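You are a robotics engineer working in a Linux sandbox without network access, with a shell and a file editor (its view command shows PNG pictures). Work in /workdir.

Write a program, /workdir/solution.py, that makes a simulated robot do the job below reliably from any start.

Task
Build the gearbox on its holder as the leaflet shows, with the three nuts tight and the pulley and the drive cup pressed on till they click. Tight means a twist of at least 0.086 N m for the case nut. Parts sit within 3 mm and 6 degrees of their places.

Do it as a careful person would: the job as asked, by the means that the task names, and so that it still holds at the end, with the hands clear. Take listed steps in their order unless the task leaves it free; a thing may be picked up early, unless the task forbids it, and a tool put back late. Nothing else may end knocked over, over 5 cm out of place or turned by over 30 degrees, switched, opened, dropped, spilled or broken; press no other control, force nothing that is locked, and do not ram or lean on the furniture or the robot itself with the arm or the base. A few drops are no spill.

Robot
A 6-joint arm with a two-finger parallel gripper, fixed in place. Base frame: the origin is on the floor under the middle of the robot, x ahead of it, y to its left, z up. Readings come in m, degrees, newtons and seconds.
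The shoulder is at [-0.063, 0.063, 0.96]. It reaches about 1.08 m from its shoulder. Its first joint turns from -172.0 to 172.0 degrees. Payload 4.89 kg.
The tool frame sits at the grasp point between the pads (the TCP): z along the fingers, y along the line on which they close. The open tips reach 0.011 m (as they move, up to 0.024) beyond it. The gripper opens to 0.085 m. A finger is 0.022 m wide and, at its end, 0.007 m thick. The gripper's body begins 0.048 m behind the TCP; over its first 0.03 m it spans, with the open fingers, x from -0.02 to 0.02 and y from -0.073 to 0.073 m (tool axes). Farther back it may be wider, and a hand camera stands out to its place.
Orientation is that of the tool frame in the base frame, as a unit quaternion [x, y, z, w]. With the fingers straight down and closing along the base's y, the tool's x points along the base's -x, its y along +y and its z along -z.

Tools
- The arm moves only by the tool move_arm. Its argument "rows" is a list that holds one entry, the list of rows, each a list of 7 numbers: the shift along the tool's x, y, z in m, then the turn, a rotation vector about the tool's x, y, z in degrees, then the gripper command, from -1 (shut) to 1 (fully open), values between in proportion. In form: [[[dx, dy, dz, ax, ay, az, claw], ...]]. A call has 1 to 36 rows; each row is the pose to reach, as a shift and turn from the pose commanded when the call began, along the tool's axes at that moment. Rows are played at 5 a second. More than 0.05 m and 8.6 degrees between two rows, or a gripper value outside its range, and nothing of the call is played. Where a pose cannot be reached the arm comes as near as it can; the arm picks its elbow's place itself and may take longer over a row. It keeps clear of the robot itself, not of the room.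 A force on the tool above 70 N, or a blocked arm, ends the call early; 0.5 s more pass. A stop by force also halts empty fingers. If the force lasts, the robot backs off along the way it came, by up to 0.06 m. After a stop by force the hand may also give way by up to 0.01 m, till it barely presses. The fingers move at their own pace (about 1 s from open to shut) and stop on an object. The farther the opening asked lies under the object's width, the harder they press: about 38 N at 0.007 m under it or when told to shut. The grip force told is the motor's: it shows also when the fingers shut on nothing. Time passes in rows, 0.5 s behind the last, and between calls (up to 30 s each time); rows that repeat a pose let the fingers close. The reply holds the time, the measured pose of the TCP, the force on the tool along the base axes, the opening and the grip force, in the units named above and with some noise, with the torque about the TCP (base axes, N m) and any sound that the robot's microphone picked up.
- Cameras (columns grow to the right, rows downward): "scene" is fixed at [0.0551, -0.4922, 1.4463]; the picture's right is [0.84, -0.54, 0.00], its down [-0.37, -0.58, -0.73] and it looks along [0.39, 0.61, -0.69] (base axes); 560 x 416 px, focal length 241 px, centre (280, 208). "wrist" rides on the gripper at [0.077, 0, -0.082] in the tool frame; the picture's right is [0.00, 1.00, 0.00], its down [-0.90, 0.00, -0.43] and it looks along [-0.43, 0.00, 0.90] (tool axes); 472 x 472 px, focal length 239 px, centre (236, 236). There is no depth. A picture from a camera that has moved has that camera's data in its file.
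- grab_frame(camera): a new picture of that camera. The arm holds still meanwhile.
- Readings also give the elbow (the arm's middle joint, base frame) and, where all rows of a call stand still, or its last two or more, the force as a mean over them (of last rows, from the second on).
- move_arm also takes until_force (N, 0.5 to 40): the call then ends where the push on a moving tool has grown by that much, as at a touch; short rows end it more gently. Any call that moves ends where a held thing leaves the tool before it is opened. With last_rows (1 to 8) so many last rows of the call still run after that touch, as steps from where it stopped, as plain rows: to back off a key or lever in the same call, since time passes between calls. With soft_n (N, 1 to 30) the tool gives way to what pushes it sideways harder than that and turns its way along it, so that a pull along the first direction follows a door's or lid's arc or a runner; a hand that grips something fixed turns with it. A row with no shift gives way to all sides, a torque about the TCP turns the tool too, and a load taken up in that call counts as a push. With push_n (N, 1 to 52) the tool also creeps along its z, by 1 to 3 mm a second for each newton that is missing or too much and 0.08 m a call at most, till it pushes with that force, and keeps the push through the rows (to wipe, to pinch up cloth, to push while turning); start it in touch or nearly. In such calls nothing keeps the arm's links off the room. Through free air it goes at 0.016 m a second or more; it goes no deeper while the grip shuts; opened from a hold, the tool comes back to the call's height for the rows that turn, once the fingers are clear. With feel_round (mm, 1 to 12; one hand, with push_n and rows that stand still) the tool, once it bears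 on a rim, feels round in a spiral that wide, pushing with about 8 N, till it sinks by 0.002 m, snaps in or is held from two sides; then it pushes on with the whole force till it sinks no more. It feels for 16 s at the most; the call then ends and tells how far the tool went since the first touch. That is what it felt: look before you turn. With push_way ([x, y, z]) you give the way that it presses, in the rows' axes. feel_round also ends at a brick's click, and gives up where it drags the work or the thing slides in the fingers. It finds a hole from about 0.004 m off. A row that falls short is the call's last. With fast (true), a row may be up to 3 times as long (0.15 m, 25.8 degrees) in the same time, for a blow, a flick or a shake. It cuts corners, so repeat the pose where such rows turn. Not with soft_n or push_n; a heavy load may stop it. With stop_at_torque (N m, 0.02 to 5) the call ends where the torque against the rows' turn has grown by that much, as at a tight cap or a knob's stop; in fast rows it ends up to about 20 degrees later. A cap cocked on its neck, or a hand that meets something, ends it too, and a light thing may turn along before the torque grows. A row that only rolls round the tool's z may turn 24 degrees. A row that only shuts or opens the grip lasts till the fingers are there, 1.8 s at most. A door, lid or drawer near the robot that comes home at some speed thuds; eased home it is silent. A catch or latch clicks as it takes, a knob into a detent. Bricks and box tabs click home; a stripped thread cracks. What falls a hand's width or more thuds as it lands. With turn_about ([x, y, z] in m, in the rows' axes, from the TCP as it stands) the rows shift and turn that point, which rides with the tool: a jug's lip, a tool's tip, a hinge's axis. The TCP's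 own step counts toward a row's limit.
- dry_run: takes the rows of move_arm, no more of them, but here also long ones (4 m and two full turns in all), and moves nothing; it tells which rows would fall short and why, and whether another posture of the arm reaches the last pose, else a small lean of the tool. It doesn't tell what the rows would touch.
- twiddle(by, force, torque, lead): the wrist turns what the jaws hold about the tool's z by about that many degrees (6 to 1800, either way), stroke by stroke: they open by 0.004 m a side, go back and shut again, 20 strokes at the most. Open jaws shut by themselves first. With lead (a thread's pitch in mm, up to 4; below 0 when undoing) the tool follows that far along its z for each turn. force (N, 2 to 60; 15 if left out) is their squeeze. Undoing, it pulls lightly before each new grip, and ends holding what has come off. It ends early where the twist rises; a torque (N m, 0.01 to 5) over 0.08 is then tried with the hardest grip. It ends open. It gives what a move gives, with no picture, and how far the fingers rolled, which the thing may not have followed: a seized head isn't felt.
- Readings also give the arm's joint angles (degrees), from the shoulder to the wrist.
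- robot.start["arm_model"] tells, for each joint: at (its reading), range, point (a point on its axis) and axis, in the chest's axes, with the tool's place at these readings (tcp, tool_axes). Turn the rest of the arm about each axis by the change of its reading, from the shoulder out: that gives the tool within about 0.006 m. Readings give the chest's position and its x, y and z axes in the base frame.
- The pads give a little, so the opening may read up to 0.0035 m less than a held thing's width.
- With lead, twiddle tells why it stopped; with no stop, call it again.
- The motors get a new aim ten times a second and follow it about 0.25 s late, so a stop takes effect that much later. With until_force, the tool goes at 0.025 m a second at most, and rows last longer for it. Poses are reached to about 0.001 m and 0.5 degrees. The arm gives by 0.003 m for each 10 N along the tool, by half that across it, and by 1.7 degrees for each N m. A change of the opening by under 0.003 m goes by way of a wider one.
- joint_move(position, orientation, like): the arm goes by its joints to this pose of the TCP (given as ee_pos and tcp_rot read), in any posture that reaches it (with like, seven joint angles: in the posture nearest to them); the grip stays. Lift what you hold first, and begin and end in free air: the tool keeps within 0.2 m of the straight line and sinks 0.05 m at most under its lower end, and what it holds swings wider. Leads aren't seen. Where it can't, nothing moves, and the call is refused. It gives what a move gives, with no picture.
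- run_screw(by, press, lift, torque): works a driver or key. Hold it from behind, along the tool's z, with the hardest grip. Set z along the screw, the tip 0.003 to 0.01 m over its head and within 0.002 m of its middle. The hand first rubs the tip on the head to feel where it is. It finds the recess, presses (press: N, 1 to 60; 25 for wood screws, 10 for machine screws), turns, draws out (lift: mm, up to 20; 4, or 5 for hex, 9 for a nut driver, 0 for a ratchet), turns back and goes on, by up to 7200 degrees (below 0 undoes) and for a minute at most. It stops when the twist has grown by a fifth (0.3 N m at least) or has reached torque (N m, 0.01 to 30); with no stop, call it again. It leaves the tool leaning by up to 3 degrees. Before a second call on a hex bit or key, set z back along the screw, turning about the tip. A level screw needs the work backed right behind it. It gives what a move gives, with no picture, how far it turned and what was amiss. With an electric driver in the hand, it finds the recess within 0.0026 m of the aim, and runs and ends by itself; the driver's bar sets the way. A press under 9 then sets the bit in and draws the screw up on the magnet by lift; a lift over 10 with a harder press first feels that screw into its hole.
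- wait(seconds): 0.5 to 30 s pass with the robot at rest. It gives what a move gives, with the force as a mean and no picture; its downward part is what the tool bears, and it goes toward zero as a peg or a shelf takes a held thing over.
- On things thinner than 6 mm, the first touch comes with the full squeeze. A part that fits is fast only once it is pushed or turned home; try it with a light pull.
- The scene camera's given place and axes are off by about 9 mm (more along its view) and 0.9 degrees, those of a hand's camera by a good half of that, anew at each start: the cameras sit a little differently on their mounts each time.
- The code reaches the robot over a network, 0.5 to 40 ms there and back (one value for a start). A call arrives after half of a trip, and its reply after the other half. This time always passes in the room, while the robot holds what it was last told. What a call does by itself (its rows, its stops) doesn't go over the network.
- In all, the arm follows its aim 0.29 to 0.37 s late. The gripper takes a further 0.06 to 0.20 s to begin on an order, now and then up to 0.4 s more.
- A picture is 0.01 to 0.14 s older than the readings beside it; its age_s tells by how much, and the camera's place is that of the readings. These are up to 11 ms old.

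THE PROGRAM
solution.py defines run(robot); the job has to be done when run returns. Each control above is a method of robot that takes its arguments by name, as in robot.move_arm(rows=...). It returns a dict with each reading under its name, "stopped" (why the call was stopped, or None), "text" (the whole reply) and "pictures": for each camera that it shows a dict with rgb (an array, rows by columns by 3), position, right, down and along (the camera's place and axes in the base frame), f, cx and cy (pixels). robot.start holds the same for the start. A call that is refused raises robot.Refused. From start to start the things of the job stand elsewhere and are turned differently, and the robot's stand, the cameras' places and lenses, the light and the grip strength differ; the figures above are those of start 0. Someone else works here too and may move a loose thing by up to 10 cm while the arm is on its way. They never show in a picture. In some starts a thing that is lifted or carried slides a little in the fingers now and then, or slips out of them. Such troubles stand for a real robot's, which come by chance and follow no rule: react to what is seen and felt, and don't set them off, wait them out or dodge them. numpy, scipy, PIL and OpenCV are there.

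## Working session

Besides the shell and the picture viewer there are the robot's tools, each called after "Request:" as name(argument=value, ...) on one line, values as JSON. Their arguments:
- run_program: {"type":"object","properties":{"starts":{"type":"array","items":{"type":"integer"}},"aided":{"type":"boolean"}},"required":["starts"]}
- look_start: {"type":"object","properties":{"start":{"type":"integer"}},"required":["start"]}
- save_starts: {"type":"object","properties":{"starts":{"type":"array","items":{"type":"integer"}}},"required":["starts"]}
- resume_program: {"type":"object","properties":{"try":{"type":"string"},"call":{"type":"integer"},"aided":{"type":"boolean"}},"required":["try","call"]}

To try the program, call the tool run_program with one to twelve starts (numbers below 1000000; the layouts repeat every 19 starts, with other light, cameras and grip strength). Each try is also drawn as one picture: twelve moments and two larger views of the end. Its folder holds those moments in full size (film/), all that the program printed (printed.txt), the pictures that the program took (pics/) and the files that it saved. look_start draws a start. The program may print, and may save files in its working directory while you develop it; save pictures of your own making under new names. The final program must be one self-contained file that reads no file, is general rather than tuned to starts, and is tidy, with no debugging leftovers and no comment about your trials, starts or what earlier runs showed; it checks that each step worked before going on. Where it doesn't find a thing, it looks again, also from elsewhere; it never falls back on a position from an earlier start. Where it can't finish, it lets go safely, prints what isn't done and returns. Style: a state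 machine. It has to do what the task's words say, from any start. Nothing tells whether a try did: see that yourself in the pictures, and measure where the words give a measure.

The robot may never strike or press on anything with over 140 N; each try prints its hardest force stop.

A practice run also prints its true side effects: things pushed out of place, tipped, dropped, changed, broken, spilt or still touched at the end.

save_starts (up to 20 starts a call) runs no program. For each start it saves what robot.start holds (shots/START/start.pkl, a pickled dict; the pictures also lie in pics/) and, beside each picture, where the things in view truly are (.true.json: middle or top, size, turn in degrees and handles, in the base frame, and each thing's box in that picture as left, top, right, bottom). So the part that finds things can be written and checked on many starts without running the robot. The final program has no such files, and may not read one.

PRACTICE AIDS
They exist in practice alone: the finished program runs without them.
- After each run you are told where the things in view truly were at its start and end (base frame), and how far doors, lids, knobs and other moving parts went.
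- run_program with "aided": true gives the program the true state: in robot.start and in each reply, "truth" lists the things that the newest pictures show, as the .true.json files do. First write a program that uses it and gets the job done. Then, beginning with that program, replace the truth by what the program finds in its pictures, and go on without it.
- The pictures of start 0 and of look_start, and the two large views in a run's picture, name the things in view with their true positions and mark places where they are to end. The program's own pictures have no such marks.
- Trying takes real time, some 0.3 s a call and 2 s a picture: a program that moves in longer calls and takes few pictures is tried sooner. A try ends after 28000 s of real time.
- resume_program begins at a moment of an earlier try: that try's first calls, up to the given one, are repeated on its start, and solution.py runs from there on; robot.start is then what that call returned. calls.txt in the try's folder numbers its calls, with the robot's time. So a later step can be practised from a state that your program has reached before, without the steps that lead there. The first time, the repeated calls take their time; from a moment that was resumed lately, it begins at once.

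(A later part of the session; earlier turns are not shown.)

```bash
cd /workdir; cat src/a_geometry.py src/b_parts.py
```

```text
"""Builds the gearbox on its holder, in the order of the leaflet.

Lengths are in mm and angles in degrees, except where the robot is called.
A pose is a 4 x 4 matrix. A part's own frame has its origin in the middle of
its foot and z along its axis; for the two cases the origin lies under the
large bearing, with x toward the narrow end.
"""
from dataclasses import dataclass
from enum import Enum, auto
from functools import cached_property, lru_cache
from itertools import islice

import cv2
import numpy as np
from scipy import ndimage
from scipy.spatial.transform import Rotation

# ---------------------------------------------------------------- geometry

UP = np.array([0.0, 0.0, 1.0])


def unit(v):
    return v / np.maximum(np.linalg.norm(v, axis=-1, keepdims=True), 1e-9)


def shift(x=0.0, y=0.0, z=0.0):
    pose = np.eye(4)
    pose[:3, 3] = x, y, z
    return pose


def turn(x=0.0, y=0.0, z=0.0):
    """The pose turned by a rotation vector."""
    pose = np.eye(4)
    pose[:3, :3] = Rotation.from_rotvec([x, y, z], degrees=True).as_matrix()
    return pose


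def inverse(pose):
    return np.linalg.inv(pose)


def apply(pose, points):
    return np.asarray(points, float) @ pose[:3, :3].T + pose[:3, 3]


def rotation_vector(pose):
    return Rotation.from_matrix(pose[:3, :3]).as_rotvec(degrees=True)


def angle_between(a, b):
    return float(np.degrees(np.arccos(np.clip(unit(a) @ unit(b), -1, 1))))


def heading(v):
    return float(np.degrees(np.arctan2(v[1], v[0])))


def wrap(angle):
    return (angle + 180) % 360 - 180


def distance_across(a, b):
    """Horizontal distance between two points."""
    return float(np.hypot(a[0] - b[0], a[1] - b[1]))


def is_standing(pose, within=2.0):
    """Whether the pose's z points straight up or straight down."""
    return bool(abs(pose[2, 2]) > np.cos(np.radians(within)))


def tilt_toward(axis):
    """The smallest turn that takes the vertical to this axis."""
    pivot = np.cross(UP, axis)
    if np.linalg.norm(pivot) < 1e-6:
        pivot = np.array([1.0, 0.0, 0.0])
    return turn(*(unit(pivot) * angle_between(UP, axis)))


def circle(radius, x=0.0, y=0.0):
    sides = int(np.clip(5 * radius, 12, 48))
    angles = np.arange(sides) * 2 * np.pi / sides
    return np.c_[np.cos(angles), np.sin(angles)] * radius / np.cos(np.pi / sides) + [x, y]


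def rectangle(x0, x1, y0, y1):
    x0, x1, y0, y1 = *sorted((x0, x1)), *sorted((y0, y1))
    return np.array([[x0, y0], [x1, y0], [x1, y1], [x0, y1]], float)


def mirrored(half):
    """A closed outline from its half at y > 0."""
    half = np.array(half, float)
    return np.vstack([half, half[::-1] * [1, -1]])


def trace(outline, z, step=1.5):
    """Points along a closed outline at height z, and its direction at each."""
    points, tangents = [], []
    for a, b in zip(outline, np.roll(outline, -1, axis=0)):
        count = max(1, round(np.linalg.norm(b - a) / step))
        for share in (np.arange(count) + 0.5) / count:
            points.append([*(a + share * (b - a)), z])
            tangents.append([*unit(b - a), 0.0])
    return np.array(points), np.array(tangents)


class Prism:
    """A convex, anticlockwise outline drawn out from z0 to z1."""

    def __init__(self, outline, z0, z1):
        self.outline, self.z0, self.z1 = outline, z0, z1
        self.corners = np.array([[x, y, z] for x, y in outline for z in (z0, z1)])
        sides = unit(np.roll(outline, -1, axis=0) - outline)
        walls = np.c_[sides[:, 1], -sides[:, 0], np.zeros(len(sides))]
        self.normals = np.vstack([walls, UP, -UP])
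        self.offsets = np.r_[(walls[:, :2] * outline).sum(1), z1, -z0][:, None]

    def distance(self, points):
        """How far outside each point lies, at the least; below 0 inside."""
        return (self.normals @ points.reshape(-1, 3).T - self.offsets).max(0).reshape(points.shape[:-1])

    def hides(self, points, eye, margin):
        """Whether the prism, grown by margin, lies between each point and the eye."""
        flat = points.reshape(-1, 3)
        rate = self.normals @ (eye - flat).T + 1e-9
        reached = (self.offsets + margin - self.normals @ flat.T) / rate
        enters = np.where(rate < 0, reached, 0.0).max(0)
        leaves = np.where(rate > 0, reached, 1.0).min(0)
        return (enters < leaves).reshape(points.shape[:-1])

    def contour(self, eye):
        """Points on the upright edges that bound the prism as seen from the eye."""
        facing = self.normals[:-2] @ eye > self.offsets[:-2, 0]
        corners = self.outline[facing != np.roll(facing, 1)]
        heights = np.arange(self.z0 + 0.75, self.z1 - 0.5, 1.5)
        return np.array([[x, y, z] for x, y in corners for z in heights]).reshape(-1, 3)


class Shape:
    """A body made of prisms, with outlines (rims of holes, seals) on its faces."""

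    def __init__(self, prisms, marks=()):
        self.prisms = prisms
        self.outlines = [(p.outline, z) for p in prisms for z in (p.z0, p.z1)] + list(marks)
        self.corners = np.vstack([p.corners for p in prisms])
        self.low, self.high = self.corners.min(0), self.corners.max(0)
        self.middle = (self.low + self.high) / 2
        self.radius = float(np.linalg.norm(self.corners - self.middle, axis=1).max())

    @cached_property
    def traced(self):
        parts = [trace(outline, z) for outline, z in self.outlines]
        return np.vstack([p for p, _ in parts]), np.vstack([t for _, t in parts])

    @cached_property
    def skin(self):
        """Points spread over the walls."""
        step = max(3.0, self.radius / 30)
        return np.vstack([trace(p.outline, z, step)[0] for p in self.prisms
                          for z in np.linspace(p.z0, p.z1, 2 + int((p.z1 - p.z0) / step))] + [self.corners])

    def distance(self, points):
        return np.min([p.distance(points) for p in self.prisms], axis=0)

    def hides(self, points, eye, margin=0.0):
        return np.any([p.hides(points, eye, margin) for p in self.prisms], axis=0)

    def edges(self, eye):
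        """The edge points that the eye sees, and the edges' directions."""
        upright = np.vstack([p.contour(eye) for p in self.prisms])
        points = np.vstack([self.traced[0], upright])
        tangents = np.vstack([self.traced[1], np.tile(UP, (len(upright), 1))])
        seen = ~self.hides(points, eye, -0.1)
        return points[seen], tangents[seen]


@dataclass(eq=False)
class Solid:
    """A shape at a pose."""
    shape: Shape
    pose: np.ndarray

    @property
    def middle(self):
        return apply(self.pose, self.shape.middle)

    @property
    def bottom(self):
        return float((self.shape.corners @ self.pose[2, :3]).min() + self.pose[2, 3])

    @property
    def top(self):
        return float((self.shape.corners @ self.pose[2, :3]).max() + self.pose[2, 3])

    def gap_to(self, other, far=30.0):
        """The room between the two, counted up to far; below 0 where they overlap."""
        gap = far
        if np.linalg.norm(self.middle - other.middle) < self.shape.radius + other.shape.radius + far:
            there = inverse(self.pose) @ other.pose
            for shape, points in ((self.shape, apply(there, other.shape.skin)),
                                  (other.shape, apply(inverse(there), self.shape.corners))):
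                points = points[np.all((points > shape.low - far) & (points < shape.high + far), axis=1)]
                gap = min(gap, shape.distance(points).min(initial=far))
        return float(gap)


def turned_shape(tiers, rings=()):
    """A round body from (radius, z0, z1) tiers and (radius, z) rings on its faces."""
    return Shape([Prism(circle(r), z0, z1) for r, z0, z1 in tiers], [(circle(r), z) for r, z in rings])


def box(x0, x1, y0, y1, z0, z1):
    return Prism(rectangle(x0, x1, y0, y1), z0, z1)


def tip_depth(gap):
    """How far the fingertips reach beyond the TCP at this opening."""
    return float(np.sqrt(57.5 ** 2 - (gap / 2 - 5.7) ** 2) - 33.3)


@lru_cache(maxsize=None)
def gripper_shape(gap):
    """The gripper in the tool frame, at an opening in whole mm."""
    tip, inner = tip_depth(gap), gap / 2
    prisms = [box(-20, 20, -73, 73, -115, tip - 64)]
    for side in (-1, 1):
        prisms += [box(-11, 11, side * inner, side * (inner + 7), tip - 40, tip),
                   box(-8, 8, side * inner, side * (inner + 13), tip - 40, tip - 6),
                   box(-15, 15, side * inner, side * (inner + 22), tip - 50, tip - 40),
                   box(-20, 20, side * inner, side * (inner + 36), tip - 64, tip - 50)]
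    return Shape(prisms)


@lru_cache(maxsize=None)
def hand_shape(gap):
    """The gripper with the wrist and the camera."""
    return Shape(gripper_shape(gap).prisms + [Prism(circle(43), -290, -108), box(68, 110, -24, 24, -130, -92),
                                              box(-60, -30, -22, 22, -138, -94)])


# ---------------------------------------------------------------- the kit

BEARING_SEATS = (0.0, 33.0, 56.0)
STUDS = ((18.2, 20.4), (18.2, -20.4), (82.0, 0.0))
DOWELS = ((-16.3, -9.0), (42.7, 12.0))
CASE_OUTLINE = mirrored([(88.0, 1.6), (86.6, 4.4), (84.0, 6.0), (60.0, 15.0), (20.0, 26.4), (17.4, 26.7),
                         (-4.8, 23.8), (-13.5, 20.2), (-20.2, 13.5), (-23.8, 4.8)])
SCRIBED_OUTLINE = mirrored([(89.8, 2.0), (88.0, 5.4), (84.8, 7.6), (60.3, 16.5), (20.4, 28.1), (17.3, 28.4),
                            (-5.0, 25.4), (-14.3, 21.4), (-21.4, 14.3), (-25.3, 5.0)])
CASE_ON_HOLDER = -26.3

# The bench, as (x0, x1, y0, y1) from the middle of the holder's top; y points to the leaflet.
HOLDER_AREA = (-74, 74, -41, 41)
GREEN_MAT = (-300, 300, -110, 200)
BLUE_MAT = (320, 940, -110, 200)
RACK_AREA = (-265, -75, 78, 122)
TABLE = (-386, 1100, -400, 400)
USUAL_HOLDER_TOP = 750.0
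HOLDER_HEIGHT = 8.0
HOLDER_OUTLINE = rectangle(*HOLDER_AREA)
HOLDER_PINS = Shape([Prism(circle(3, x + CASE_ON_HOLDER, y), 0, 8) for x, y in DOWELS]
                    + [Prism(circle(4, x, y), -1, 0) for x in (-69, 69) for y in (-36, 36)])


@dataclass(frozen=True)
class Band:
    """A stretch of a part's height that the pads can grip, round an upright line at x, y."""
    width: float
    z0: float
    z1: float
    x: float = 0.0
    y: float = 0.0
    turned: float = 0.0     # of the line on which the fingers close, from the part's y

    @property
    def frame(self):
        return shift(self.x, self.y) @ turn(z=self.turned)


@dataclass(eq=False)
class Kind:
    name: str
    colour: str
    shape: Shape
    bands: list             # it is fitted by the first
    grip_z: float           # height of the fingertips over its foot when it is fitted
    leans: tuple = (0,)     # the tilts of its axis at which it can rest
    fall: float = 6.0       # how far it may sink from the fingers when it is set down
    is_round: bool = True
    toppled: tuple = ()     # other ways in which it may come to lie

    @property
    def attitudes(self):
        return [*(turn(y=lean) for lean in self.leans), *self.toppled]

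    @property
    def width(self):
        return self.bands[0].width

    @property
    def radius(self):
        """Half its width, seen from above."""
        return float(self.shape.high[1])


def both_faces(radii, height):
    return [(r, z) for r in radii for z in (0, height)]


def case(name, height, holes, grip_z, studs=(), stud_bands=(), toppled=()):
    shape = Shape([Prism(CASE_OUTLINE, 0, height), *studs], [(circle(*hole), height) for hole in holes])
    return Kind(name, 'grey', shape, [Band(53.5, 0, height, 18.2), *stud_bands], grip_z, (0,), 0, False, toppled)


def bearing(name, radius, rings):
    shape = turned_shape([(radius, 0, 6.7)], both_faces(rings, 6.7))
    return Kind(name, 'grey', shape, [Band(2 * radius, 0, 6.7)], 3.2, (0, 90))


def gear(name, radius, shaft, height, leans):
    shape = turned_shape([(shaft, 0, 6.5), (radius, 6.5, 16.5), (shaft, 16.5, height - 1),
                          (shaft - 0.9, height - 1, height)])
    return Kind(name, 'grey', shape, [Band(2 * shaft, 16.5, height - 1), Band(2 * radius, 6.5, 16.5)], 18.8, leans, 0)


def carrier(name, bore, body, flange):
    shape = turned_shape([(body, 0, 5.5), (flange, 5.5, 12)], [(flange - 3.6, 12), *both_faces((bore,), 12)])
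    return Kind(name, 'purple', shape, [Band(2 * flange + 0.2, 5.5, 12)], 6.5, (0, 90, 180))


LOWER_CASE = case('lower case', 10, [*zip((12.9, 8.9, 8.9), BEARING_SEATS), *((3.6, x, y) for x, y in DOWELS)], 2.0,
                  studs=[Prism(circle(2, x, y), 10, 41) for x, y in STUDS],
                  stud_bands=[Band(44.8, 10, 41, 18.2), *(Band(4, 10, 41, x, y, 90) for x, y in STUDS[:2])],
                  toppled=[turn(x=side * 102) @ turn(z=side * -17.7) for side in (-1, 1)])
UPPER_CASE = case('upper case', 22, [*zip((12.3, 8.3, 8.3), BEARING_SEATS), *((2.4, x, y) for x, y in STUDS)], 6.0)
LARGE_BEARING = bearing('large bearing', 12, (10.5, 7.4, 6.1))
SMALL_BEARING = bearing('small bearing', 8, (4.2,))
DIFFERENTIAL = gear('differential gear', 19.4, 5, 45, (0, 29, 90, 115))
IDLER = gear('idler gear', 13.2, 3.5, 31, (0, 37, 90, 122))
TOP_SHAFT = gear('top shaft', 9.4, 3.5, 45, (0, 50, 95))
LARGE_CARRIER = carrier('large carrier', 6.1, 11.5, 14.1)
SMALL_CARRIER = carrier('small carrier', 4.4, 7.6, 10.1)
NUT = Kind('case nut', 'red', turned_shape([(5.7, 0, 6), (7.8, 6, 15)], both_faces((2.3,), 15)),
           [Band(15.6, 6, 15)], 7.5, (0, 90, 180))
PULLEY = Kind('belt pulley', 'red', turned_shape([(12, 0, 1), (10.5, 1, 11.8), (12, 11.8, 12.8)], both_faces((4,), 12.8)),
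              [Band(24, 0, 12.8)], 2.5, (0, 90))
DRIVE_CUP = Kind('drive cup', 'grey', turned_shape([(8.7, 0, 26)], [(5.5, 0)]), [Band(17.5, 0, 26)], 13.0, (0, 90, 180))
KINDS = (LOWER_CASE, UPPER_CASE, LARGE_BEARING, SMALL_BEARING, DIFFERENTIAL, IDLER, TOP_SHAFT,
         LARGE_CARRIER, SMALL_CARRIER, NUT, PULLEY, DRIVE_CUP)


class Part(Solid):
    """A part where it was seen last, and how well the pictures bore it out."""

    def __init__(self, kind, pose, likeness=1.0):
        super().__init__(kind.shape, pose)
        self.kind, self.likeness = kind, likeness

    @property
    def lean(self):
        return angle_between(self.pose[:3, 2], UP)


@dataclass(eq=False)
class Step:
    """One part to be fitted. Places are given in the lower case's frame."""
    kind: Kind
    place: tuple            # of its foot
    entry: float            # how far over its place it first meets a close fit
    slack: float            # how far over its place it may stop and still have gone in
    straddle: float = 0.0   # opening at which the fingertips reach its top past the shafts
    closing: float = 90.0   # heading of the line on which the fingers close

    def __str__(self):
        return f'{self.kind.name} at {self.place[0]:g}, {self.place[1]:g} mm'

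    @property
    def top(self):
        """Where the fingertips can feel the fitted part's top."""
        if self.kind.is_round:
            return np.add(self.place, self.kind.shape.high * UP)
        return np.add(self.place, [60, 0, self.kind.shape.prisms[0].z1])


def nut_step(x, y):
    """The fingers keep to both sides of the line to the nearest tall shaft."""
    shaft = min((0.0, 56.0), key=lambda u: abs(u - x))
    return Step(NUT, (x, y, 32), 9, 6, closing=heading((shaft - x, -y)) + 90)


STEPS = [Step(LOWER_CASE, (0, 0, 0), 9, 2.5, 14),
         Step(SMALL_BEARING, (56, 0, 6), 4, 2.9), Step(SMALL_BEARING, (33, 0, 6), 4, 2.9),
         Step(LARGE_BEARING, (0, 0, 6), 4, 2.9),
         Step(TOP_SHAFT, (56, 0, 6.3), 7, 3), Step(IDLER, (33, 0, 6.3), 7, 3), Step(DIFFERENTIAL, (0, 0, 6.3), 7, 3),
         Step(UPPER_CASE, (0, 0, 10), 32, 2.5, 14),
         Step(SMALL_CARRIER, (56, 0, 26.5), 25.5, 2.7, 13), Step(SMALL_CARRIER, (33, 0, 26.5), 11.5, 2.7, 13),
         Step(LARGE_CARRIER, (0, 0, 26.5), 25.5, 2.7, 16),
         *(nut_step(x, y) for x, y in STUDS),
         Step(DRIVE_CUP, (0, 0, 39.5), 13, 7), Step(PULLEY, (56, 0, 39.5), 13, 7, 14)]
PRESSED_ON = (DRIVE_CUP, PULLEY)
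```

```bash
cd /workdir; cat src/c_vision.py
```

```text
# ---------------------------------------------------------------- pictures

SLOPE_UNIT = np.float32(1 / 4096)


def sample(image, pixels, smooth=cv2.INTER_LINEAR):
    """The image's values at an array of (column, row) places."""
    flat = np.ascontiguousarray(pixels, np.float32).reshape(-1, 2)
    padded = np.vstack([flat, np.zeros((-len(flat) % 512, 2), np.float32)]).reshape(-1, 512, 2)
    values = cv2.remap(image, padded, None, smooth, borderMode=cv2.BORDER_REPLICATE)
    return values.reshape(-1, *image.shape[2:])[:len(flat)].reshape(*pixels.shape[:-1], *image.shape[2:])


@lru_cache(maxsize=None)
def pixel_rays(size, centre, focal):
    """For each pixel, its ray in the camera's axes."""
    pixels = np.dstack(np.meshgrid(*map(np.arange, size)))
    return np.dstack([(pixels - centre) / focal, np.ones(pixels.shape[:2])]).astype(np.float32)


class View:
    """A picture with its camera's pose. The hand camera's is reckoned from the TCP, through the mount."""

    def __init__(self, picture, mount=np.eye(4), tool=None, gap=85):
        self.image = np.asarray(picture['rgb'], np.uint8)
        self.size, self.focal = self.image.shape[1::-1], picture['f']
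        self.centre = picture['cx'] - 0.5, picture['cy'] - 0.5
        axes = np.stack([picture['right'], picture['down'], picture['along']], axis=1)
        self.nominal = shift(*(np.multiply(picture['position'], 1000) if tool is None else tool[:3, 3]))
        self.nominal[:3, :3] = Rotation.from_matrix(axes).as_matrix()
        self.tool, self.hand = tool, gripper_shape(round(gap))
        self.remount(mount)

    @property
    def rgb(self):
        return self.image.astype(np.float32)

    @property
    def rays(self):
        return pixel_rays(self.size, self.centre, self.focal)

    @cached_property
    def slopes(self):
        """Colour slopes to the right and downward, against the brightness round about, in SLOPE_UNITs."""
        smooth = cv2.GaussianBlur(self.rgb, (0, 0), 0.6)
        level = SLOPE_UNIT * (40 + cv2.GaussianBlur(self.rgb.mean(2), (0, 0), 4)[..., None])
        return [(cv2.Sobel(smooth, -1, dx, 1 - dx, ksize=3, scale=1 / 8) / level).astype(np.int16) for dx in (1, 0)]

    @cached_property
    def ridges(self):
        """Above 0 on thin bright lines, below 0 on thin dark ones."""
        red = np.log(cv2.GaussianBlur(self.rgb[..., 0], (0, 0), 0.7) + 8)
        return red - cv2.GaussianBlur(red, (0, 0), 3)

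    @cached_property
    def tint(self):
        """Red and blue against green, which neither shade nor exposure changes much."""
        logs = np.log(cv2.GaussianBlur(self.rgb, (0, 0), 0.7) + 8)
        return logs[..., (0, 2)] - logs[..., 1:2]

    @property
    def lightness(self):
        return np.log(cv2.GaussianBlur(self.rgb, (0, 0), 0.7) + 8).mean(2)

    @cached_property
    def open_sight(self):
        """The pixels that the hand leaves free."""
        free = self.shows(apply(self.camera, 250 * self.rays[::4, ::4]), 2).astype(np.uint8)
        return cv2.erode(cv2.resize(free, self.size, interpolation=cv2.INTER_NEAREST), np.ones((5, 5))) > 0

    def silhouette(self, shape, pose):
        mask = np.zeros(self.size[::-1], np.uint8)
        for prism in shape.prisms:
            pixels = self.project(apply(pose, prism.corners)).clip(-1e5, 1e5)
            cv2.fillConvexPoly(mask, cv2.convexHull(np.round(8 * pixels).astype(np.int32)), 1, shift=3)
        return mask

    def clear_of(self, solids):
        """The pixels that neither the hand nor these solids take up."""
        taken = sum((self.silhouette(s.shape, s.pose) for s in solids), np.zeros(self.size[::-1], np.uint8))
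        return self.open_sight & (cv2.dilate(taken, np.ones((5, 5))) == 0)

    def remount(self, mount):
        self.camera = self.nominal @ mount
        self.eye = self.camera[:3, 3]

    def project(self, points):
        local = (points - self.eye) @ self.camera[:3, :3]
        return local[..., :2] / np.maximum(local[..., 2:], 1.0) * self.focal + self.centre

    def shows(self, points, margin=1.0):
        """Whether each point is in the picture and not behind the hand."""
        pixels = self.project(points)
        inside = np.all((pixels > 3) & (pixels < np.array(self.size) - 4), axis=-1)
        inside &= (points - self.eye) @ self.camera[:3, 2] > 20
        if self.tool is not None:
            back = inverse(self.tool)
            inside &= ~self.hand.hides(apply(back, points), apply(back, self.eye), margin)
        return inside

    def strokes(self, points, tangents):
        """Pixels of edge points, and the pixel steps for a third of a gear tooth along the edges."""
        pixels = self.project(points)
        return pixels, self.project(points + 0.78 * tangents) - pixels

    def edge_strength(self, pixels, strokes, smooth=cv2.INTER_LINEAR):
        """Colour slope across and along such edges, evened out over one tooth."""
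        gx, gy = (SLOPE_UNIT / 3 * sum(sample(slope, pixels + k * strokes, smooth) for k in (-1, 0, 1))
                  for slope in self.slopes)
        tx, ty = np.split(unit(strokes), 2, axis=-1)
        return np.linalg.norm(gx * ty - gy * tx, axis=-1), np.linalg.norm(gx * tx + gy * ty, axis=-1)

    def support(self, pixels, strokes):
        """From 0 to 1: how clearly the picture has such an edge at each place."""
        across, along = self.edge_strength(pixels, strokes)
        return np.maximum(across - along, 0) / (across + 0.06)

    def visible_edges(self, shape, pose, others=()):
        points, tangents = shape.edges(apply(inverse(pose), self.eye))
        points, tangents = apply(pose, points), tangents @ pose[:3, :3].T
        seen = self.shows(points)
        for other in others:
            back = inverse(other.pose)
            seen &= ~other.shape.hides(apply(back, points), apply(back, self.eye), -0.2)
        return points[seen], tangents[seen]


def across_strokes(strokes):
    return unit(strokes)[..., ::-1] * [1, -1]


def peak_offsets(profiles, steps):
    """Place and height of each profile's highest peak, nearer ones preferred."""
    peaks = np.zeros(profiles.shape, bool)
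    peaks[:, 1:-1] = (profiles[:, 1:-1] >= profiles[:, :-2]) & (profiles[:, 1:-1] > profiles[:, 2:])
    best = np.argmax(profiles * peaks * np.exp(-0.7 * (steps / steps[-1]) ** 2), axis=1).clip(1, len(steps) - 2)
    rows = np.arange(len(profiles))
    before, at, after = (profiles[rows, best + k] for k in (-1, 0, 1))
    finer = 0.5 * (before - after) / np.minimum(before - 2 * at + after, -1e-9)
    return steps[best] + finer.clip(-1, 1) * (steps[1] - steps[0]), at * peaks[rows, best]


def robust_step(rows, offsets, weights, stiffness, moved, reach):
    """Solves rows @ step = offsets, heedless of outliers, with springs that draw moved + step to zero."""
    step = np.zeros(len(moved))
    for width in (reach, reach / 2, max(reach / 4, 0.5), max(reach / 6, 0.5)):
        weighted = rows.T * weights / (1 + ((rows @ step - offsets) / width) ** 2)
        step = np.linalg.solve(weighted @ rows + stiffness, weighted @ offsets - stiffness @ moved)
    return step


def edge_score(shape, pose, views, others=()):
    """Mean support that the pictures give to the shape's edges at this pose."""
    supports = [view.support(*view.strokes(*edges)) for view in views
                for edges in [view.visible_edges(shape, pose, others)] if len(edges[0])]
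    return float(np.concatenate(supports).mean()) if sum(map(len, supports)) > 15 else 0.0


def search_shifts(shape, pose, views, shifts, others=()):
    """The best of the poses that these shifts give, and its score."""
    total, count = np.zeros(len(shifts)), 0
    for view in views:
        points, tangents = view.visible_edges(shape, pose, others)
        every = max(1, len(points) // 120)
        points, tangents = points[::every], tangents[::every]
        if len(points):
            strokes = view.strokes(points, tangents)[1]
            total += view.support(view.project(points + shifts[:, None]), strokes).sum(1)
            count += len(points)
    best = int(total.argmax())
    return shift(*shifts[best]) @ pose, total[best] / max(count, 15)


def level_shifts(reach, step):
    line = np.arange(-np.floor(reach / step), np.floor(reach / step) + 1) * step
    return np.array([[x, y, 0.0] for x in line for y in line if np.hypot(x, y) <= reach])


def fit_pose(shape, pose, views, spread, others=(), axes=np.eye(3), reaches=(2.5, 2.0, 1.5, 1.5)):
    """Draws the shape's edges onto those in the pictures.

    spread gives how far the given pose may be off: three shifts and three
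    turns about the shape's middle, along the given axes.
    """
    stiffness = np.diag(1 / np.square(np.r_[spread[:3], np.radians(spread[3:])]))
    moved = np.zeros(6)
    for reach in reaches:
        steps = np.arange(-reach, reach + 0.01, 0.25)
        middle = apply(pose, shape.middle)
        rows, offsets, weights = [np.zeros((0, 6))], [np.zeros(0)], [np.zeros(0)]
        for view in views:
            points, tangents = view.visible_edges(shape, pose, others)
            if len(points) == 0:
                continue
            pixels, strokes = view.strokes(points, tangents)
            normals = across_strokes(strokes)
            across, along = view.edge_strength(pixels[:, None] + steps[:, None] * normals[:, None],
                                               strokes[:, None], cv2.INTER_CUBIC)
            offset, height = peak_offsets(across, steps)
            rates = np.stack([((view.project(points + 0.1 * a) - pixels) * normals).sum(1) / 0.1 for a in axes.T], 1)
            rows.append(np.c_[rates, np.cross((points - middle) @ axes, rates)])
            offsets.append(offset)
            weights.append(np.maximum(height - along.mean(1), 0) / (height + 0.05))
        rows, offsets, weights = np.vstack(rows), np.concatenate(offsets), np.concatenate(weights)
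        step = robust_step(rows, offsets, weights, stiffness, moved, reach)
        moved += step
        pose = shift(*(middle + axes @ step[:3])) @ turn(*np.degrees(axes @ step[3:])) @ shift(*-middle) @ pose
    return pose
```

```bash
cd /workdir; cat src/d_bench.py
```

```text
# ---------------------------------------------------------------- the bench

def surface_colours(rgb):
    """How much each pixel looks like green mat, blue mat and wood, from 0 to 1."""
    r, g, b = np.moveaxis(rgb + 8, -1, 0)
    signs = (g - np.maximum(r, b)) / g - 0.03, (b - np.maximum(r * 1.15, g)) / b, (np.minimum(r, g * 1.1) - b) / r - 0.14
    return np.clip(np.stack(signs, -1) / 0.08, 0, 1).astype(np.float32)


def within(area, x, y, margin=0.0):
    x0, x1, y0, y1 = area
    return (x > x0 - margin) & (x < x1 + margin) & (y > y0 - margin) & (y < y1 + margin)


def bench_pattern(x, y):
    """What speaks for (+) and against (-) the bench at these places, for each surface colour."""
    holder, rack = within(HOLDER_AREA, x, y), within(RACK_AREA, x, y)
    green = within(GREEN_MAT, x, y) & ~holder & ~rack
    blue = within(BLUE_MAT, x, y)
    wood = within(TABLE, x, y) & (y < GREEN_MAT[3]) & ~green & ~blue & ~holder
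    near = within(GREEN_MAT, x, y, 120)
    layers = 1.0 * green - 1.0 * (near & ~green), 0.3 * blue - 0.3 * (wood | green), 0.2 * wood - 0.5 * (green | blue)
    return np.stack(layers, -1).astype(np.float32)


def level_grid(pose, half_x, half_y, step):
    """Points of a grid in the pose's xy plane, as an array of rows along its x."""
    x, y = np.meshgrid(*(np.arange(-(half // step), half // step + 1) * step for half in (half_x, half_y)))
    return apply(pose, np.stack([x, y, np.zeros_like(x)], -1))


def match_bench(views, around, reach, turns, step):
    """The holder's pose at which the bench's colours fit the pictures best, and the share that fits."""
    extent = 640
    points = level_grid(around, reach + extent, reach + extent, step)
    seen, count = np.zeros(points.shape, np.float32), np.zeros(points.shape[:2] + (1,), np.float32)
    for view in views:
        shown = view.shows(points)[..., None]
        seen += shown * sample(surface_colours(view.rgb), view.project(points - HOLDER_HEIGHT * UP))
        count += shown
    seen /= np.maximum(count, 1)
    results = []
    for angle in turns:
        x, y, _ = np.moveaxis(level_grid(turn(z=-angle), extent, extent, step), -1, 0)
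        pattern = bench_pattern(x, y)
        scores = cv2.matchTemplate(seen, pattern, cv2.TM_CCORR) / pattern.clip(0).sum()
        row, column = np.unravel_index(scores.argmax(), scores.shape)
        place = (np.array([column, row]) - (len(scores) - 1) / 2) * step
        results.append((around @ shift(*place) @ turn(z=angle), float(scores.max())))
    return max(results, key=lambda result: result[1])


def holder_rim(view, holder):
    """The holder's upper rim, where it is seen against the mat: a step in greenness."""
    points, tangents = trace(HOLDER_OUTLINE, 0, 4)
    outward = np.cross(tangents, UP)
    kept = ((apply(inverse(holder), view.eye) - points) * outward).sum(1) < 3
    green = cv2.GaussianBlur(np.log((view.rgb[..., 1] + 8) / (view.rgb[..., 0] + 8)), (0, 0), 0.8)
    return points[kept], outward[kept], lambda pixels: np.gradient(sample(green, pixels), axis=1) / 0.004


def scribed_line(view, holder):
    """The case's outline, drawn on the holder."""
    points, tangents = trace(SCRIBED_OUTLINE + [CASE_ON_HOLDER, 0], 0, 3)
    return points, np.cross(tangents, UP), lambda pixels: sample(view.ridges, pixels, cv2.INTER_CUBIC) / -0.015


def mat_grid(view, holder):
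    """The mat's white lines, between their crossings."""
    x, y = (a.ravel() for a in np.meshgrid(np.arange(-260, 261, 20.0), np.arange(-80, 161, 20.0)))
    points = np.c_[np.r_[x, x + 10], np.r_[y + 10, y], np.full(2 * len(x), -HOLDER_HEIGHT)]
    across = np.repeat(np.eye(3)[:2], len(x), axis=0)
    kept = ~within(HOLDER_AREA, *points.T[:2], 12) & ~within(RACK_AREA, *points.T[:2], 20)
    kept &= np.linalg.norm(apply(holder, points) - view.eye, axis=1) < 300
    return points[kept], across[kept], lambda pixels: sample(view.ridges, pixels, cv2.INTER_CUBIC) / 0.03


def sight_marks(view, holder, marks, reach):
    """Finds marks near where they are expected: their points, the pixel direction across each, and how far off it is."""
    points, across, response = marks(view, holder)
    shown = view.shows(apply(holder, points), 6)
    points, across = points[shown], across[shown]
    if not len(points):
        return points, np.zeros((0, 2)), np.zeros(0)
    pixels, strokes = view.strokes(apply(holder, points), np.cross(across, UP) @ holder[:3, :3].T)
    normals = across_strokes(strokes)
    normals *= np.sign(((view.project(apply(holder, points + across)) - pixels) * normals).sum(1, keepdims=True))
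    steps = np.arange(-reach, reach + 0.01, 0.25)
    probes = pixels[:, None] + steps[:, None] * normals[:, None]
    offsets, heights = peak_offsets(sum(response(probes + k * strokes[:, None]) for k in (-1.5, 0, 1.5)) / 3, steps)
    found = heights > 1
    return points[found], normals[found], offsets[found]


def calibrate(sightings, mount, holder, reaches, turn_spread):
    """Adjusts the hand camera's mount and the holder's pose to (view, marks) pairs."""
    stiffness = np.diag(1 / np.square([20, 20, 20, *[turn_spread] * 3, 20, 20, 20, 5]))
    moved = np.zeros(10)

    def changed(step):
        return mount @ shift(*step[:3]) @ turn(*step[3:6]), holder @ shift(*step[6:9]) @ turn(z=step[9])

    def across(view, points, normals, step):
        new_mount, new_holder = changed(step)
        view.remount(new_mount)
        return (view.project(apply(new_holder, points)) * normals).sum(1)

    for reach in reaches:
        rows, offsets = [], []
        for view, marks in sightings:
            view.remount(mount)
            points, normals, offset = sight_marks(view, holder, marks, reach)
            here = across(view, points, normals, np.zeros(10))
            rows.append(np.stack([across(view, points, normals, step) - here for step in 0.01 * np.eye(10)], 1) / 0.01)
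            offsets.append(offset)
        step = robust_step(np.vstack(rows), np.concatenate(offsets), 1.0, stiffness, moved, reach)
        moved += step
        mount, holder = changed(step)
    for view, _ in sightings:
        view.remount(mount)
    return mount, holder


def share_in_place(views, holder, marks):
    """The share of the marks that the pictures show within a pixel of their places."""
    found = sum((np.abs(sight_marks(view, holder, marks, 2)[2]) < 1).sum() for view in views)
    return found / max(1, sum(view.shows(apply(holder, marks(view, holder)[0]), 6).sum() for view in views))
```

```bash
cd /workdir; cat src/e_arm.py src/f_room.py
```

```text
# ---------------------------------------------------------------- the arm

TOOL_DOWN = turn(y=180)


def straight(start, end):
    """The straight way between two poses, as a function of 0..1."""
    move, vector = end[:3, 3] - start[:3, 3], rotation_vector(inverse(start) @ end)
    return lambda share: shift(*(share * move)) @ start @ turn(*(share * vector))


def divide(way, pace):
    """Poses along a way, at most pace apart and turned little enough to be rows."""
    probes = [way(share) for share in np.linspace(0, 1, 9)]
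    steps = [inverse(a) @ b for a, b in zip(probes, probes[1:])]
    count = 8 * max(max(np.linalg.norm(s[:3, 3]) / pace, np.linalg.norm(rotation_vector(s)) / 7.5) for s in steps)
    count = max(1, int(np.ceil(count - 0.01)))
    return [way(k / count) for k in range(1, count + 1)]


class Arm:
    """Moves the tool to absolute poses and keeps the latest readings."""

    def __init__(self, robot):
        self.robot = robot
        self.reading = robot.start
        self.aim = self.pose
        self.gap = 85.0
        model = robot.start['arm_model']
        points, axes = 1000 * np.array(model['point']), np.array(model['axis'])
        self.base = points[0] + 1000 * np.array(robot.start['chest position'])
        in_plane = lambda v: np.linalg.norm(v - (v @ axes[1]) * axes[1])
        tcp, tool_z = 1000 * np.array(model['tcp']), np.array(model['tool_axes'])[2]
        self.hand_length = float((tcp - points[5]) @ tool_z)
        wrist = tcp - self.hand_length * tool_z
        self.sideways = float((wrist - points[0]) @ axes[1])
        self.wrist_link = in_plane(wrist - points[4])
        self.full_reach = in_plane(points[3] - points[1]) + in_plane(points[4] - points[3])

    @property
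    def pose(self):
        pose = shift(*np.multiply(self.reading['ee_pos'], 1000))
        pose[:3, :3] = Rotation.from_quat(self.reading['tcp_rot']).as_matrix()
        return pose

    @property
    def width(self):
        return 1000 * self.reading['gripper_width']

    def facing(self, point):
        """Heading of the arm's plane when the wrist is over this point."""
        reach = max(distance_across(point, self.base), self.sideways + 1)
        return heading(point - self.base) - float(np.degrees(np.arcsin(self.sideways / reach)))

    def pointing(self, point, spin=0.0, pitch=0.0):
        """The tool at a point. At spin 0 the camera is on the robot's side; pitch lowers the camera."""
        return shift(*point) @ turn(z=self.facing(point) + spin) @ turn(y=-pitch) @ TOOL_DOWN

    def attitude(self, pose):
        """The tool's lean (x, y) and spin, measured from the arm's plane."""
        local = turn(z=-self.facing(pose[:3, 3])) @ pose @ TOOL_DOWN
        lean = tilt_toward(local[:3, 2])
        return np.r_[rotation_vector(lean)[:2], heading((inverse(lean) @ local)[:3, 0])]

    def reaches(self, pose, spare=6.0):
        wrist = pose[:3, 3] - self.hand_length * pose[:3, 2]
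        across = turn(z=self.facing(wrist))[:3, 1]
        link = unit(np.cross(pose[:3, 2], across))
        forearm_end = wrist - self.wrist_link * link
        stretch = np.linalg.norm(forearm_end - self.sideways * across - self.base)
        roll = angle_between(-pose[:3, 0], link)
        return 190 < stretch < self.full_reach - spare and roll < 168 and forearm_end[2] > pose[2, 3] + 85

    def row(self, pose, gap):
        step = inverse(self.aim) @ pose
        return [*map(float, step[:3, 3] / 1000), *map(float, rotation_vector(step)), float(gap) / 42.5 - 1]

    def call(self, poses, gaps, **options):
        """One call of move_arm; true if it ran to its end."""
        start, end = self.aim, poses[-1]
        self.reading = self.robot.move_arm(rows=[[self.row(*row) for row in zip(poses, gaps)]], **options)
        stop = self.reading['stopped']
        self.aim, self.gap = end, gaps[-1]
        miss = inverse(end) @ self.pose
        ran = not stop and np.linalg.norm(miss[:3, 3]) < 10 and np.linalg.norm(rotation_vector(miss)) < 6
        if stop and "row's line" in stop:
            way = unit(end[:3, 3] - start[:3, 3])
            self.aim = shift(*(way * ((self.pose - end)[:3, 3] @ way))) @ end
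        elif not ran or 'push_n' in options:
            self.aim = self.pose
        return ran

    def play(self, poses, **options):
        """Plays one row for each pose, in as many calls as that takes; true if nothing stopped it."""
        while poses:
            turned = [np.linalg.norm(rotation_vector(inverse(self.aim) @ pose)) > 160 for pose in poses[:36]]
            count = max(1, (turned + [True]).index(True))
            if not self.call(poses[:count], [self.gap] * count, **options):
                return False
            poses = poses[count:]
        return True

    def glide(self, poses):
        """Plays the poses and eases into the last, which the arm would otherwise miss by some mm."""
        last_step = straight([self.aim, *poses][-2], poses[-1])
        ran = self.play(poses[:-1] + [last_step(share) for share in (0.55, 0.82, 0.94, 0.98, 1, 1)])
        drift = (self.pose - self.aim)[:3, 3]
        if np.linalg.norm(drift) > 1.5:
            self.aim = shift(*drift) @ self.aim
        return ran

    def crossing(self, start, end):
        """The way between two poses, as a function of 0..1, that keeps the wrist within its range."""
        a, b = (np.r_[pose[:3, 3], self.attitude(pose)] for pose in (start, end))

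        def way(share):
            *point, lean_x, lean_y, spin = a + share * (b - a)
            return shift(*point) @ turn(z=self.facing(np.array(point))) @ turn(lean_x, lean_y) @ turn(z=spin) @ TOOL_DOWN
        return way

    def touch(self, pose, force, pace=1.5):
        """Goes straight toward the pose, and stops where the push has grown by force; true if it did."""
        return not self.play(divide(straight(self.aim, pose), pace), until_force=force)

    def settle(self, pose, within=0.3):
        """Trims the aim till the tool is measured at the pose."""
        for _ in range(8):
            error = pose[:3, 3] - self.pose[:3, 3]
            if np.hypot(*error[:2]) < within and abs(error[2]) < 0.6:
                break
            self.play([shift(*(0.7 * error)) @ self.aim])

    def grip(self, gap):
        self.gap = float(np.clip(gap, 0, 85))
        self.play([self.aim] * 2)

# ---------------------------------------------------------------- what lies where

WOOD, GREEN, BLUE, STEEL, BEECH = (0.14, -0.28), (-0.26, -0.21), (-0.27, 0.2), (0.0, 0.0), (0.21, -0.41)
PART_TINTS = {'grey': (-0.03, -0.06), 'purple': (0.2, 0.25), 'red': (0.7, -0.3)}
# Area, height and tint of each level surface; later ones cover earlier ones.
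SURFACES = ((TABLE, -10, WOOD), (GREEN_MAT, -8, GREEN), (BLUE_MAT, -8, BLUE),
            (RACK_AREA, 4, BEECH), (HOLDER_AREA, 0, STEEL))
# Area and height of the room that the jobs next door take up.
OTHER_JOBS = (((-900, -420, -150, 400), 100), ((425, 950, -110, 200), 25), ((570, 950, -110, 200), 110))
LEAFLET_FOOT = 198.0
WORK_AREA = (-384, 415, -394, 330)
PLAIN_MATCH, LEAST_MATCH, LEAST_CASE_MATCH = 0.95, 0.6, 0.75


def leaflet_solid(bench_pose, x0, x1):
    profile = np.array([[0, -10], [230, -10], [230, 262], [198, 262]]) + [LEAFLET_FOOT, 0]
    return Solid(Shape([Prism(profile, x0, x1)]), bench_pose @ turn(*[120 / np.sqrt(3)] * 3))


def best_views(views, point, radius, count=4):
    """The pictures that show this place whole, from near and from above."""
    ring = point + trace(circle(radius), 0, 5)[0][::3]
    merits = [view.shows(np.vstack([ring, ring + 20 * UP])).mean() ** 3
              * (view.eye[2] - point[2]) / np.sum(np.square(view.eye - point)) for view in views]
    return [views[k] for k in np.argsort(merits)[::-1][:count] if merits[k] > max(0.3 * max(merits), 0)]


def likeness(kind, pose, views, others):
    """How well the pictures bear out such a part there, by edges, outline and colour; about 1 if it is there."""
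    inside, outside, tints = [np.zeros(1)], [np.zeros(1)], [np.zeros((1, 2))]
    for view in views:
        free = view.clear_of(others)
        depth = np.linalg.norm(view.eye - pose[:3, 3])
        apart = cv2.distanceTransform(1 - view.silhouette(kind.shape, pose), cv2.DIST_L2, 3) * depth / view.focal
        inside.append(view.standout[free & (apart == 0)])
        outside.append(view.standout[free & (apart > 2) & (apart < 5)])
        tints.append(view.tint[free & (apart == 0)] - view.cast)
    tint = np.median(np.vstack(tints), axis=0)
    colour = min(PART_TINTS, key=lambda name: np.linalg.norm(tint - PART_TINTS[name]))
    outline = np.concatenate(inside).mean() - np.concatenate(outside).mean()
    return edge_score(kind.shape, pose, views, others) + 0.5 * outline - 0.15 * (colour != kind.colour)


def shows_bore(view, cup):
    """Whether the upper end of the standing drive cup is its foot, which has a dark bore inside a lighter rim."""
    end, ring = cup.middle + cup.shape.middle, unit(trace(circle(1), 0, 0.2)[0])
    rim, bore = (sample(view.lightness, view.project(end + radius * ring)) for radius in (7.5, 4.8))
    return np.percentile(rim - bore, 30) > 0.35


class Bench:
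    """The holder's pose, the fixed things round it, and the parts."""

    def __init__(self, pose):
        self.pose = pose
        self.loose, self.fitted = [], []
        blocks = [(area, top) for area, top, _ in SURFACES] + list(OTHER_JOBS)
        self.fixed = [Solid(Shape([box(*area, -20, top)]), pose) for area, top in blocks]
        self.fixed += [Solid(HOLDER_PINS, pose), leaflet_solid(pose, 395, 850)]
        self.leaflet = leaflet_solid(pose, *TABLE[:2])

    @property
    def top(self):
        return self.pose[2, 3]

    @property
    def case(self):
        """The lower case's pose on the holder."""
        return self.pose @ shift(CASE_ON_HOLDER)

    def local(self, points):
        return apply(inverse(self.pose), points)

    def height(self, points):
        """Height of the bench, or of the fitted cases, under each point."""
        x, y, _ = np.moveaxis(self.local(points), -1, 0)
        heights = np.full(x.shape, float(SURFACES[0][1]))
        for area, top, _ in SURFACES[1:]:
            heights[within(area, x, y)] = top
        for part in self.fitted:
            if not part.kind.is_round:
                block = part.shape.prisms[0]
                over = block.distance(apply(inverse(part.pose), points) * [1, 1, 0] + UP) < 0
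                heights[over] = part.pose[2, 3] + block.z1 - self.top
        return heights + self.top

    def lower(self, shape, pose):
        """The pose, moved up or down till the shape rests."""
        corners = apply(pose, shape.corners)
        return shift(z=(self.height(corners) - corners[:, 2]).max()) @ pose

    def is_on_the_work(self, part):
        return any(part.gap_to(other) < 3 for other in self.fitted)

    def fixed_gap(self, solid):
        """The room between a solid and all that cannot be moved aside."""
        return min(solid.gap_to(other) for other in [*self.fixed, self.leaflet, *self.fitted])

    def has_room(self, solids, room):
        """Whether all these solids keep that far from everything."""
        floor = min(solid.bottom for solid in solids) - room
        things = [thing for thing in (*self.fitted, *self.loose, *self.fixed, self.leaflet) if thing.top > floor]
        return all(solid.gap_to(thing, room + 1) > room for thing in things for solid in solids)

    def neighbours(self, point, without=None):
        return [part for part in self.loose + self.fitted
                if part is not without and distance_across(part.middle, point) < part.shape.radius + 70]

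    def study(self, view):
        """Notes in the view its colour cast and, from 0 to 1, how unlike the bare bench each pixel looks."""
        camera = (inverse(self.pose) @ view.camera).astype(np.float32)
        rays = view.rays @ camera[:3, :3].T
        slant = np.moveaxis(rays[..., :2] / np.maximum(-rays[..., 2:], 1e-3), -1, 0)

        def on(area, top, margin):
            return within(area, *(camera[:2, 3, None, None] + (camera[2, 3] - top) * slant), margin)

        covered, faces = ~view.open_sight, []
        for area, top, tint in SURFACES[::-1]:
            face = on(area, top, -1) & ~covered
            faces.append((face, (on(area, top, 2) | on(area, -HOLDER_HEIGHT, 2)) & ~covered, tint))
            covered = covered | face
        bare, lightness = view.clear_of([self.leaflet, *self.fitted]), view.lightness
        casts = [view.tint[face & bare][::7] - tint for face, _, tint in faces]
        view.cast = np.median(np.vstack(casts + [np.zeros((1, 2))]), axis=0)
        view.standout = np.ones(covered.shape, np.float32)
        for face, near, tint in faces:
            usual, dark = view.cast + tint, -np.inf
            if (face & bare).sum() > 3000:
                usual = np.median(view.tint[face & bare][::7], axis=0)
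                dark = np.median(lightness[face & bare][::7]) - 0.7
            unlike = np.maximum(np.linalg.norm(view.tint[near] - usual, axis=-1) / 0.1 - 1, (dark - lightness[near]) / 0.2)
            view.standout[near] = np.minimum(view.standout[near], unlike.clip(0, 1))
        view.standout[self.among_edges(view, bare & on(HOLDER_AREA, 0, 0))] = 1
        return view

    def among_edges(self, view, steel):
        """The pixels among sharp edges that are not the holder's own; steel parts show on it by nothing else."""
        own = view.silhouette(HOLDER_PINS, self.pose)
        for outline in (SCRIBED_OUTLINE + [CASE_ON_HOLDER, 0], HOLDER_OUTLINE):
            pixels = view.project(apply(self.pose, trace(outline, 0, 5)[0])).clip(-1e5, 1e5)
            cv2.polylines(own, [np.round(8 * pixels).astype(np.int32)], True, 1, shift=3)
        slope = np.hypot(*np.gradient(view.lightness))
        edges = steel & (slope > 0.075) & (cv2.dilate(own, np.ones((7, 7))) == 0)
        disc = cv2.getStructuringElement(cv2.MORPH_ELLIPSE, (13, 13))
        return cv2.morphologyEx(edges.astype(np.uint8), cv2.MORPH_CLOSE, disc) > 0

    def top_view(self, views, area, known):
        """Points 2 mm apart over the area, and at each the share of the pictures that show something new there."""
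        x, y = np.meshgrid(np.arange(*area[:2], 2.0), np.arange(*area[2:], 2.0))
        points = apply(self.pose, np.dstack([x, y, np.zeros_like(x)]))
        points[..., 2] = self.height(points) + 4
        total, weights = np.zeros(x.shape), np.zeros(x.shape)
        for view in views:
            pixels, distance = view.project(points), np.linalg.norm(view.eye - points, axis=-1)
            steep = view.eye[2] - points[..., 2] > 0.6 * distance
            weight = sample(view.clear_of(known).astype(np.float32), pixels) * steep * (200 / distance) ** 2
            total += weight * sample(view.standout, pixels)
            weights += weight
        return points, total / (weights + 0.03)

    def find_leaflet(self, views):
        """Narrows the leaflet from the table's width to its own."""
        x0, x1 = WORK_AREA[:2]
        taken = self.top_view(views, (x0, x1, LEAFLET_FOOT + 35, LEAFLET_FOOT + 45), [])[1].mean(0) > 0.5
        labels, _ = ndimage.label(ndimage.binary_closing(taken, iterations=3))
        run = x0 + 2 * np.flatnonzero(taken & (labels == labels[len(labels) // 2]))
        if len(run) > 180:
            self.leaflet = leaflet_solid(self.pose, run[0] - 6, run[-1] + 6)

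    def find_parts(self, views, area):
        """Adds the parts that the pictures show in the area, beyond those that are known."""
        tried = []
        for _ in range(3):
            count = len(self.loose)
            points, share = self.top_view(views, area, [self.leaflet, *self.loose, *self.fitted])
            blobs = ndimage.binary_fill_holes(cv2.GaussianBlur(share, (0, 0), 1.25) > 0.45)
            depths = 2 * ndimage.distance_transform_edt(np.pad(blobs, 1))[1:-1, 1:-1]
            labels, number = ndimage.label(blobs)
            for depth in (depths * (labels == k + 1) for k in range(number)):
                radius = depth.max()
                seed = points[depth > radius - 0.5].mean(0)
                if radius > 4.5 and all(distance_across(seed, old) > 4 for old in tried):
                    tried.append(seed)
                    kinds = [kind for kind in KINDS if 0.55 * kind.radius < radius < 1.5 * kind.radius + 5]
                    part = self.identify(kinds, [seed], max(8, 0.75 * radius), views)
                    if part and part.likeness > (LEAST_MATCH if part.kind.is_round else LEAST_CASE_MATCH):
                        self.loose.append(part)
            if len(self.loose) == count:
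                break

    def forget(self, area):
        """Takes the loose parts that lie well inside the area off the list."""
        self.loose = [part for part in self.loose if not within(area, *self.local(part.middle)[:2], -part.shape.radius - 8)]

    def missing(self):
        """The kinds of which fewer parts are known than the gearbox has."""
        known = [part.kind for part in self.loose + self.fitted]
        return [kind for kind in KINDS if known.count(kind) < sum(step.kind is kind for step in STEPS)]

    def find_on_holder(self, views):
        """Parts may not stand out on the holder or the cases, so missing ones are sought there by their edges."""
        seeds = apply(self.pose, [[x, y, 0] for x in (-56, -19, 19, 56) for y in (-20, 20)])
        for kind in self.missing():
            part = self.identify([kind], seeds, 28, views, 0.5)
            if part and edge_score(kind.shape, part.pose, best_views(views, part.middle, kind.radius),
                                   self.neighbours(part.middle)) > 0.42:
                self.loose.append(part)

    def identify(self, kinds, seeds, reach, views, enough=PLAIN_MATCH):
        """The part, of one of these kinds and near one of the seeds, that fits the pictures best."""
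        found = []
        for standing in (True, False):
            for seed in seeds:
                seen, others = best_views(views, seed, reach + 5), self.neighbours(seed)
                found += [self.try_part(kind, attitude, seed, reach, seen, others) for kind in kinds
                          for attitude in kind.attitudes if seen and is_standing(attitude) == standing]
            found = [part for part in found if all(part.gap_to(other) > -2.5 for other in self.loose + self.fitted)]
            if found and max(part.likeness for part in found) > enough:
                break
        return max(found, key=lambda part: part.likeness, default=None)

    def try_part(self, kind, attitude, seed, reach, views, others):
        """Such a part in such an attitude, at the place and heading that fit the pictures best."""
        headings = range(0, 360, 8 if not kind.is_round else 360 if is_standing(attitude) else 20)
        bulk = np.array([kind.bands[0].x / 2, 0, min(11, kind.shape.middle[2])])
        poses = [self.lower(kind.shape, shift(*seed) @ turn(z=h) @ attitude @ shift(*-bulk)) for h in headings]
        shifts = level_shifts(reach, 1.5 if len(poses) == 1 else 2.5)
        pose, _ = max((search_shifts(kind.shape, p, views, shifts, others) for p in poses), key=lambda found: found[1])
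        poses = [self.lower(kind.shape, pose)]
        if not kind.is_round:
            shifts = np.vstack([level_shifts(8, 2) + z * UP for z in range(-8, 9, 2)])
            pose, _ = search_shifts(kind.shape, poses[0], views, shifts, others)
            poses.append(fit_pose(kind.shape, pose, views, [6, 6, 4, 8, 8, 8], others, reaches=(10, 8, 6, 4)))
        return max((self.fit(Part(kind, pose), views, others) for pose in poses), key=lambda part: part.likeness)

    def fit(self, part, views, others):
        """The part, drawn onto the pictures. A round one that stands on the bench stays standing on it."""
        rests = abs(self.lower(part.shape, part.pose) - part.pose)[2, 3] < 0.8
        stands = part.kind.is_round and rests and is_standing(part.pose)
        pose = part.pose
        for _ in range(1 if stands else 2):
            pose = fit_pose(part.shape, pose, views, [3, 3, 0.01, 0.01, 0.01, 0.01] if stands else [3, 3, 1, 3, 3, 5], others)
        return Part(part.kind, pose, likeness(part.kind, pose, views, others))

    def refit(self, part, views):
        """The loose part as closer pictures show it."""
        others = self.neighbours(part.middle, part)
        pose, _ = search_shifts(part.shape, part.pose, views, level_shifts(4, 0.8), others)
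        return self.fit(Part(part.kind, pose), views, others)
```

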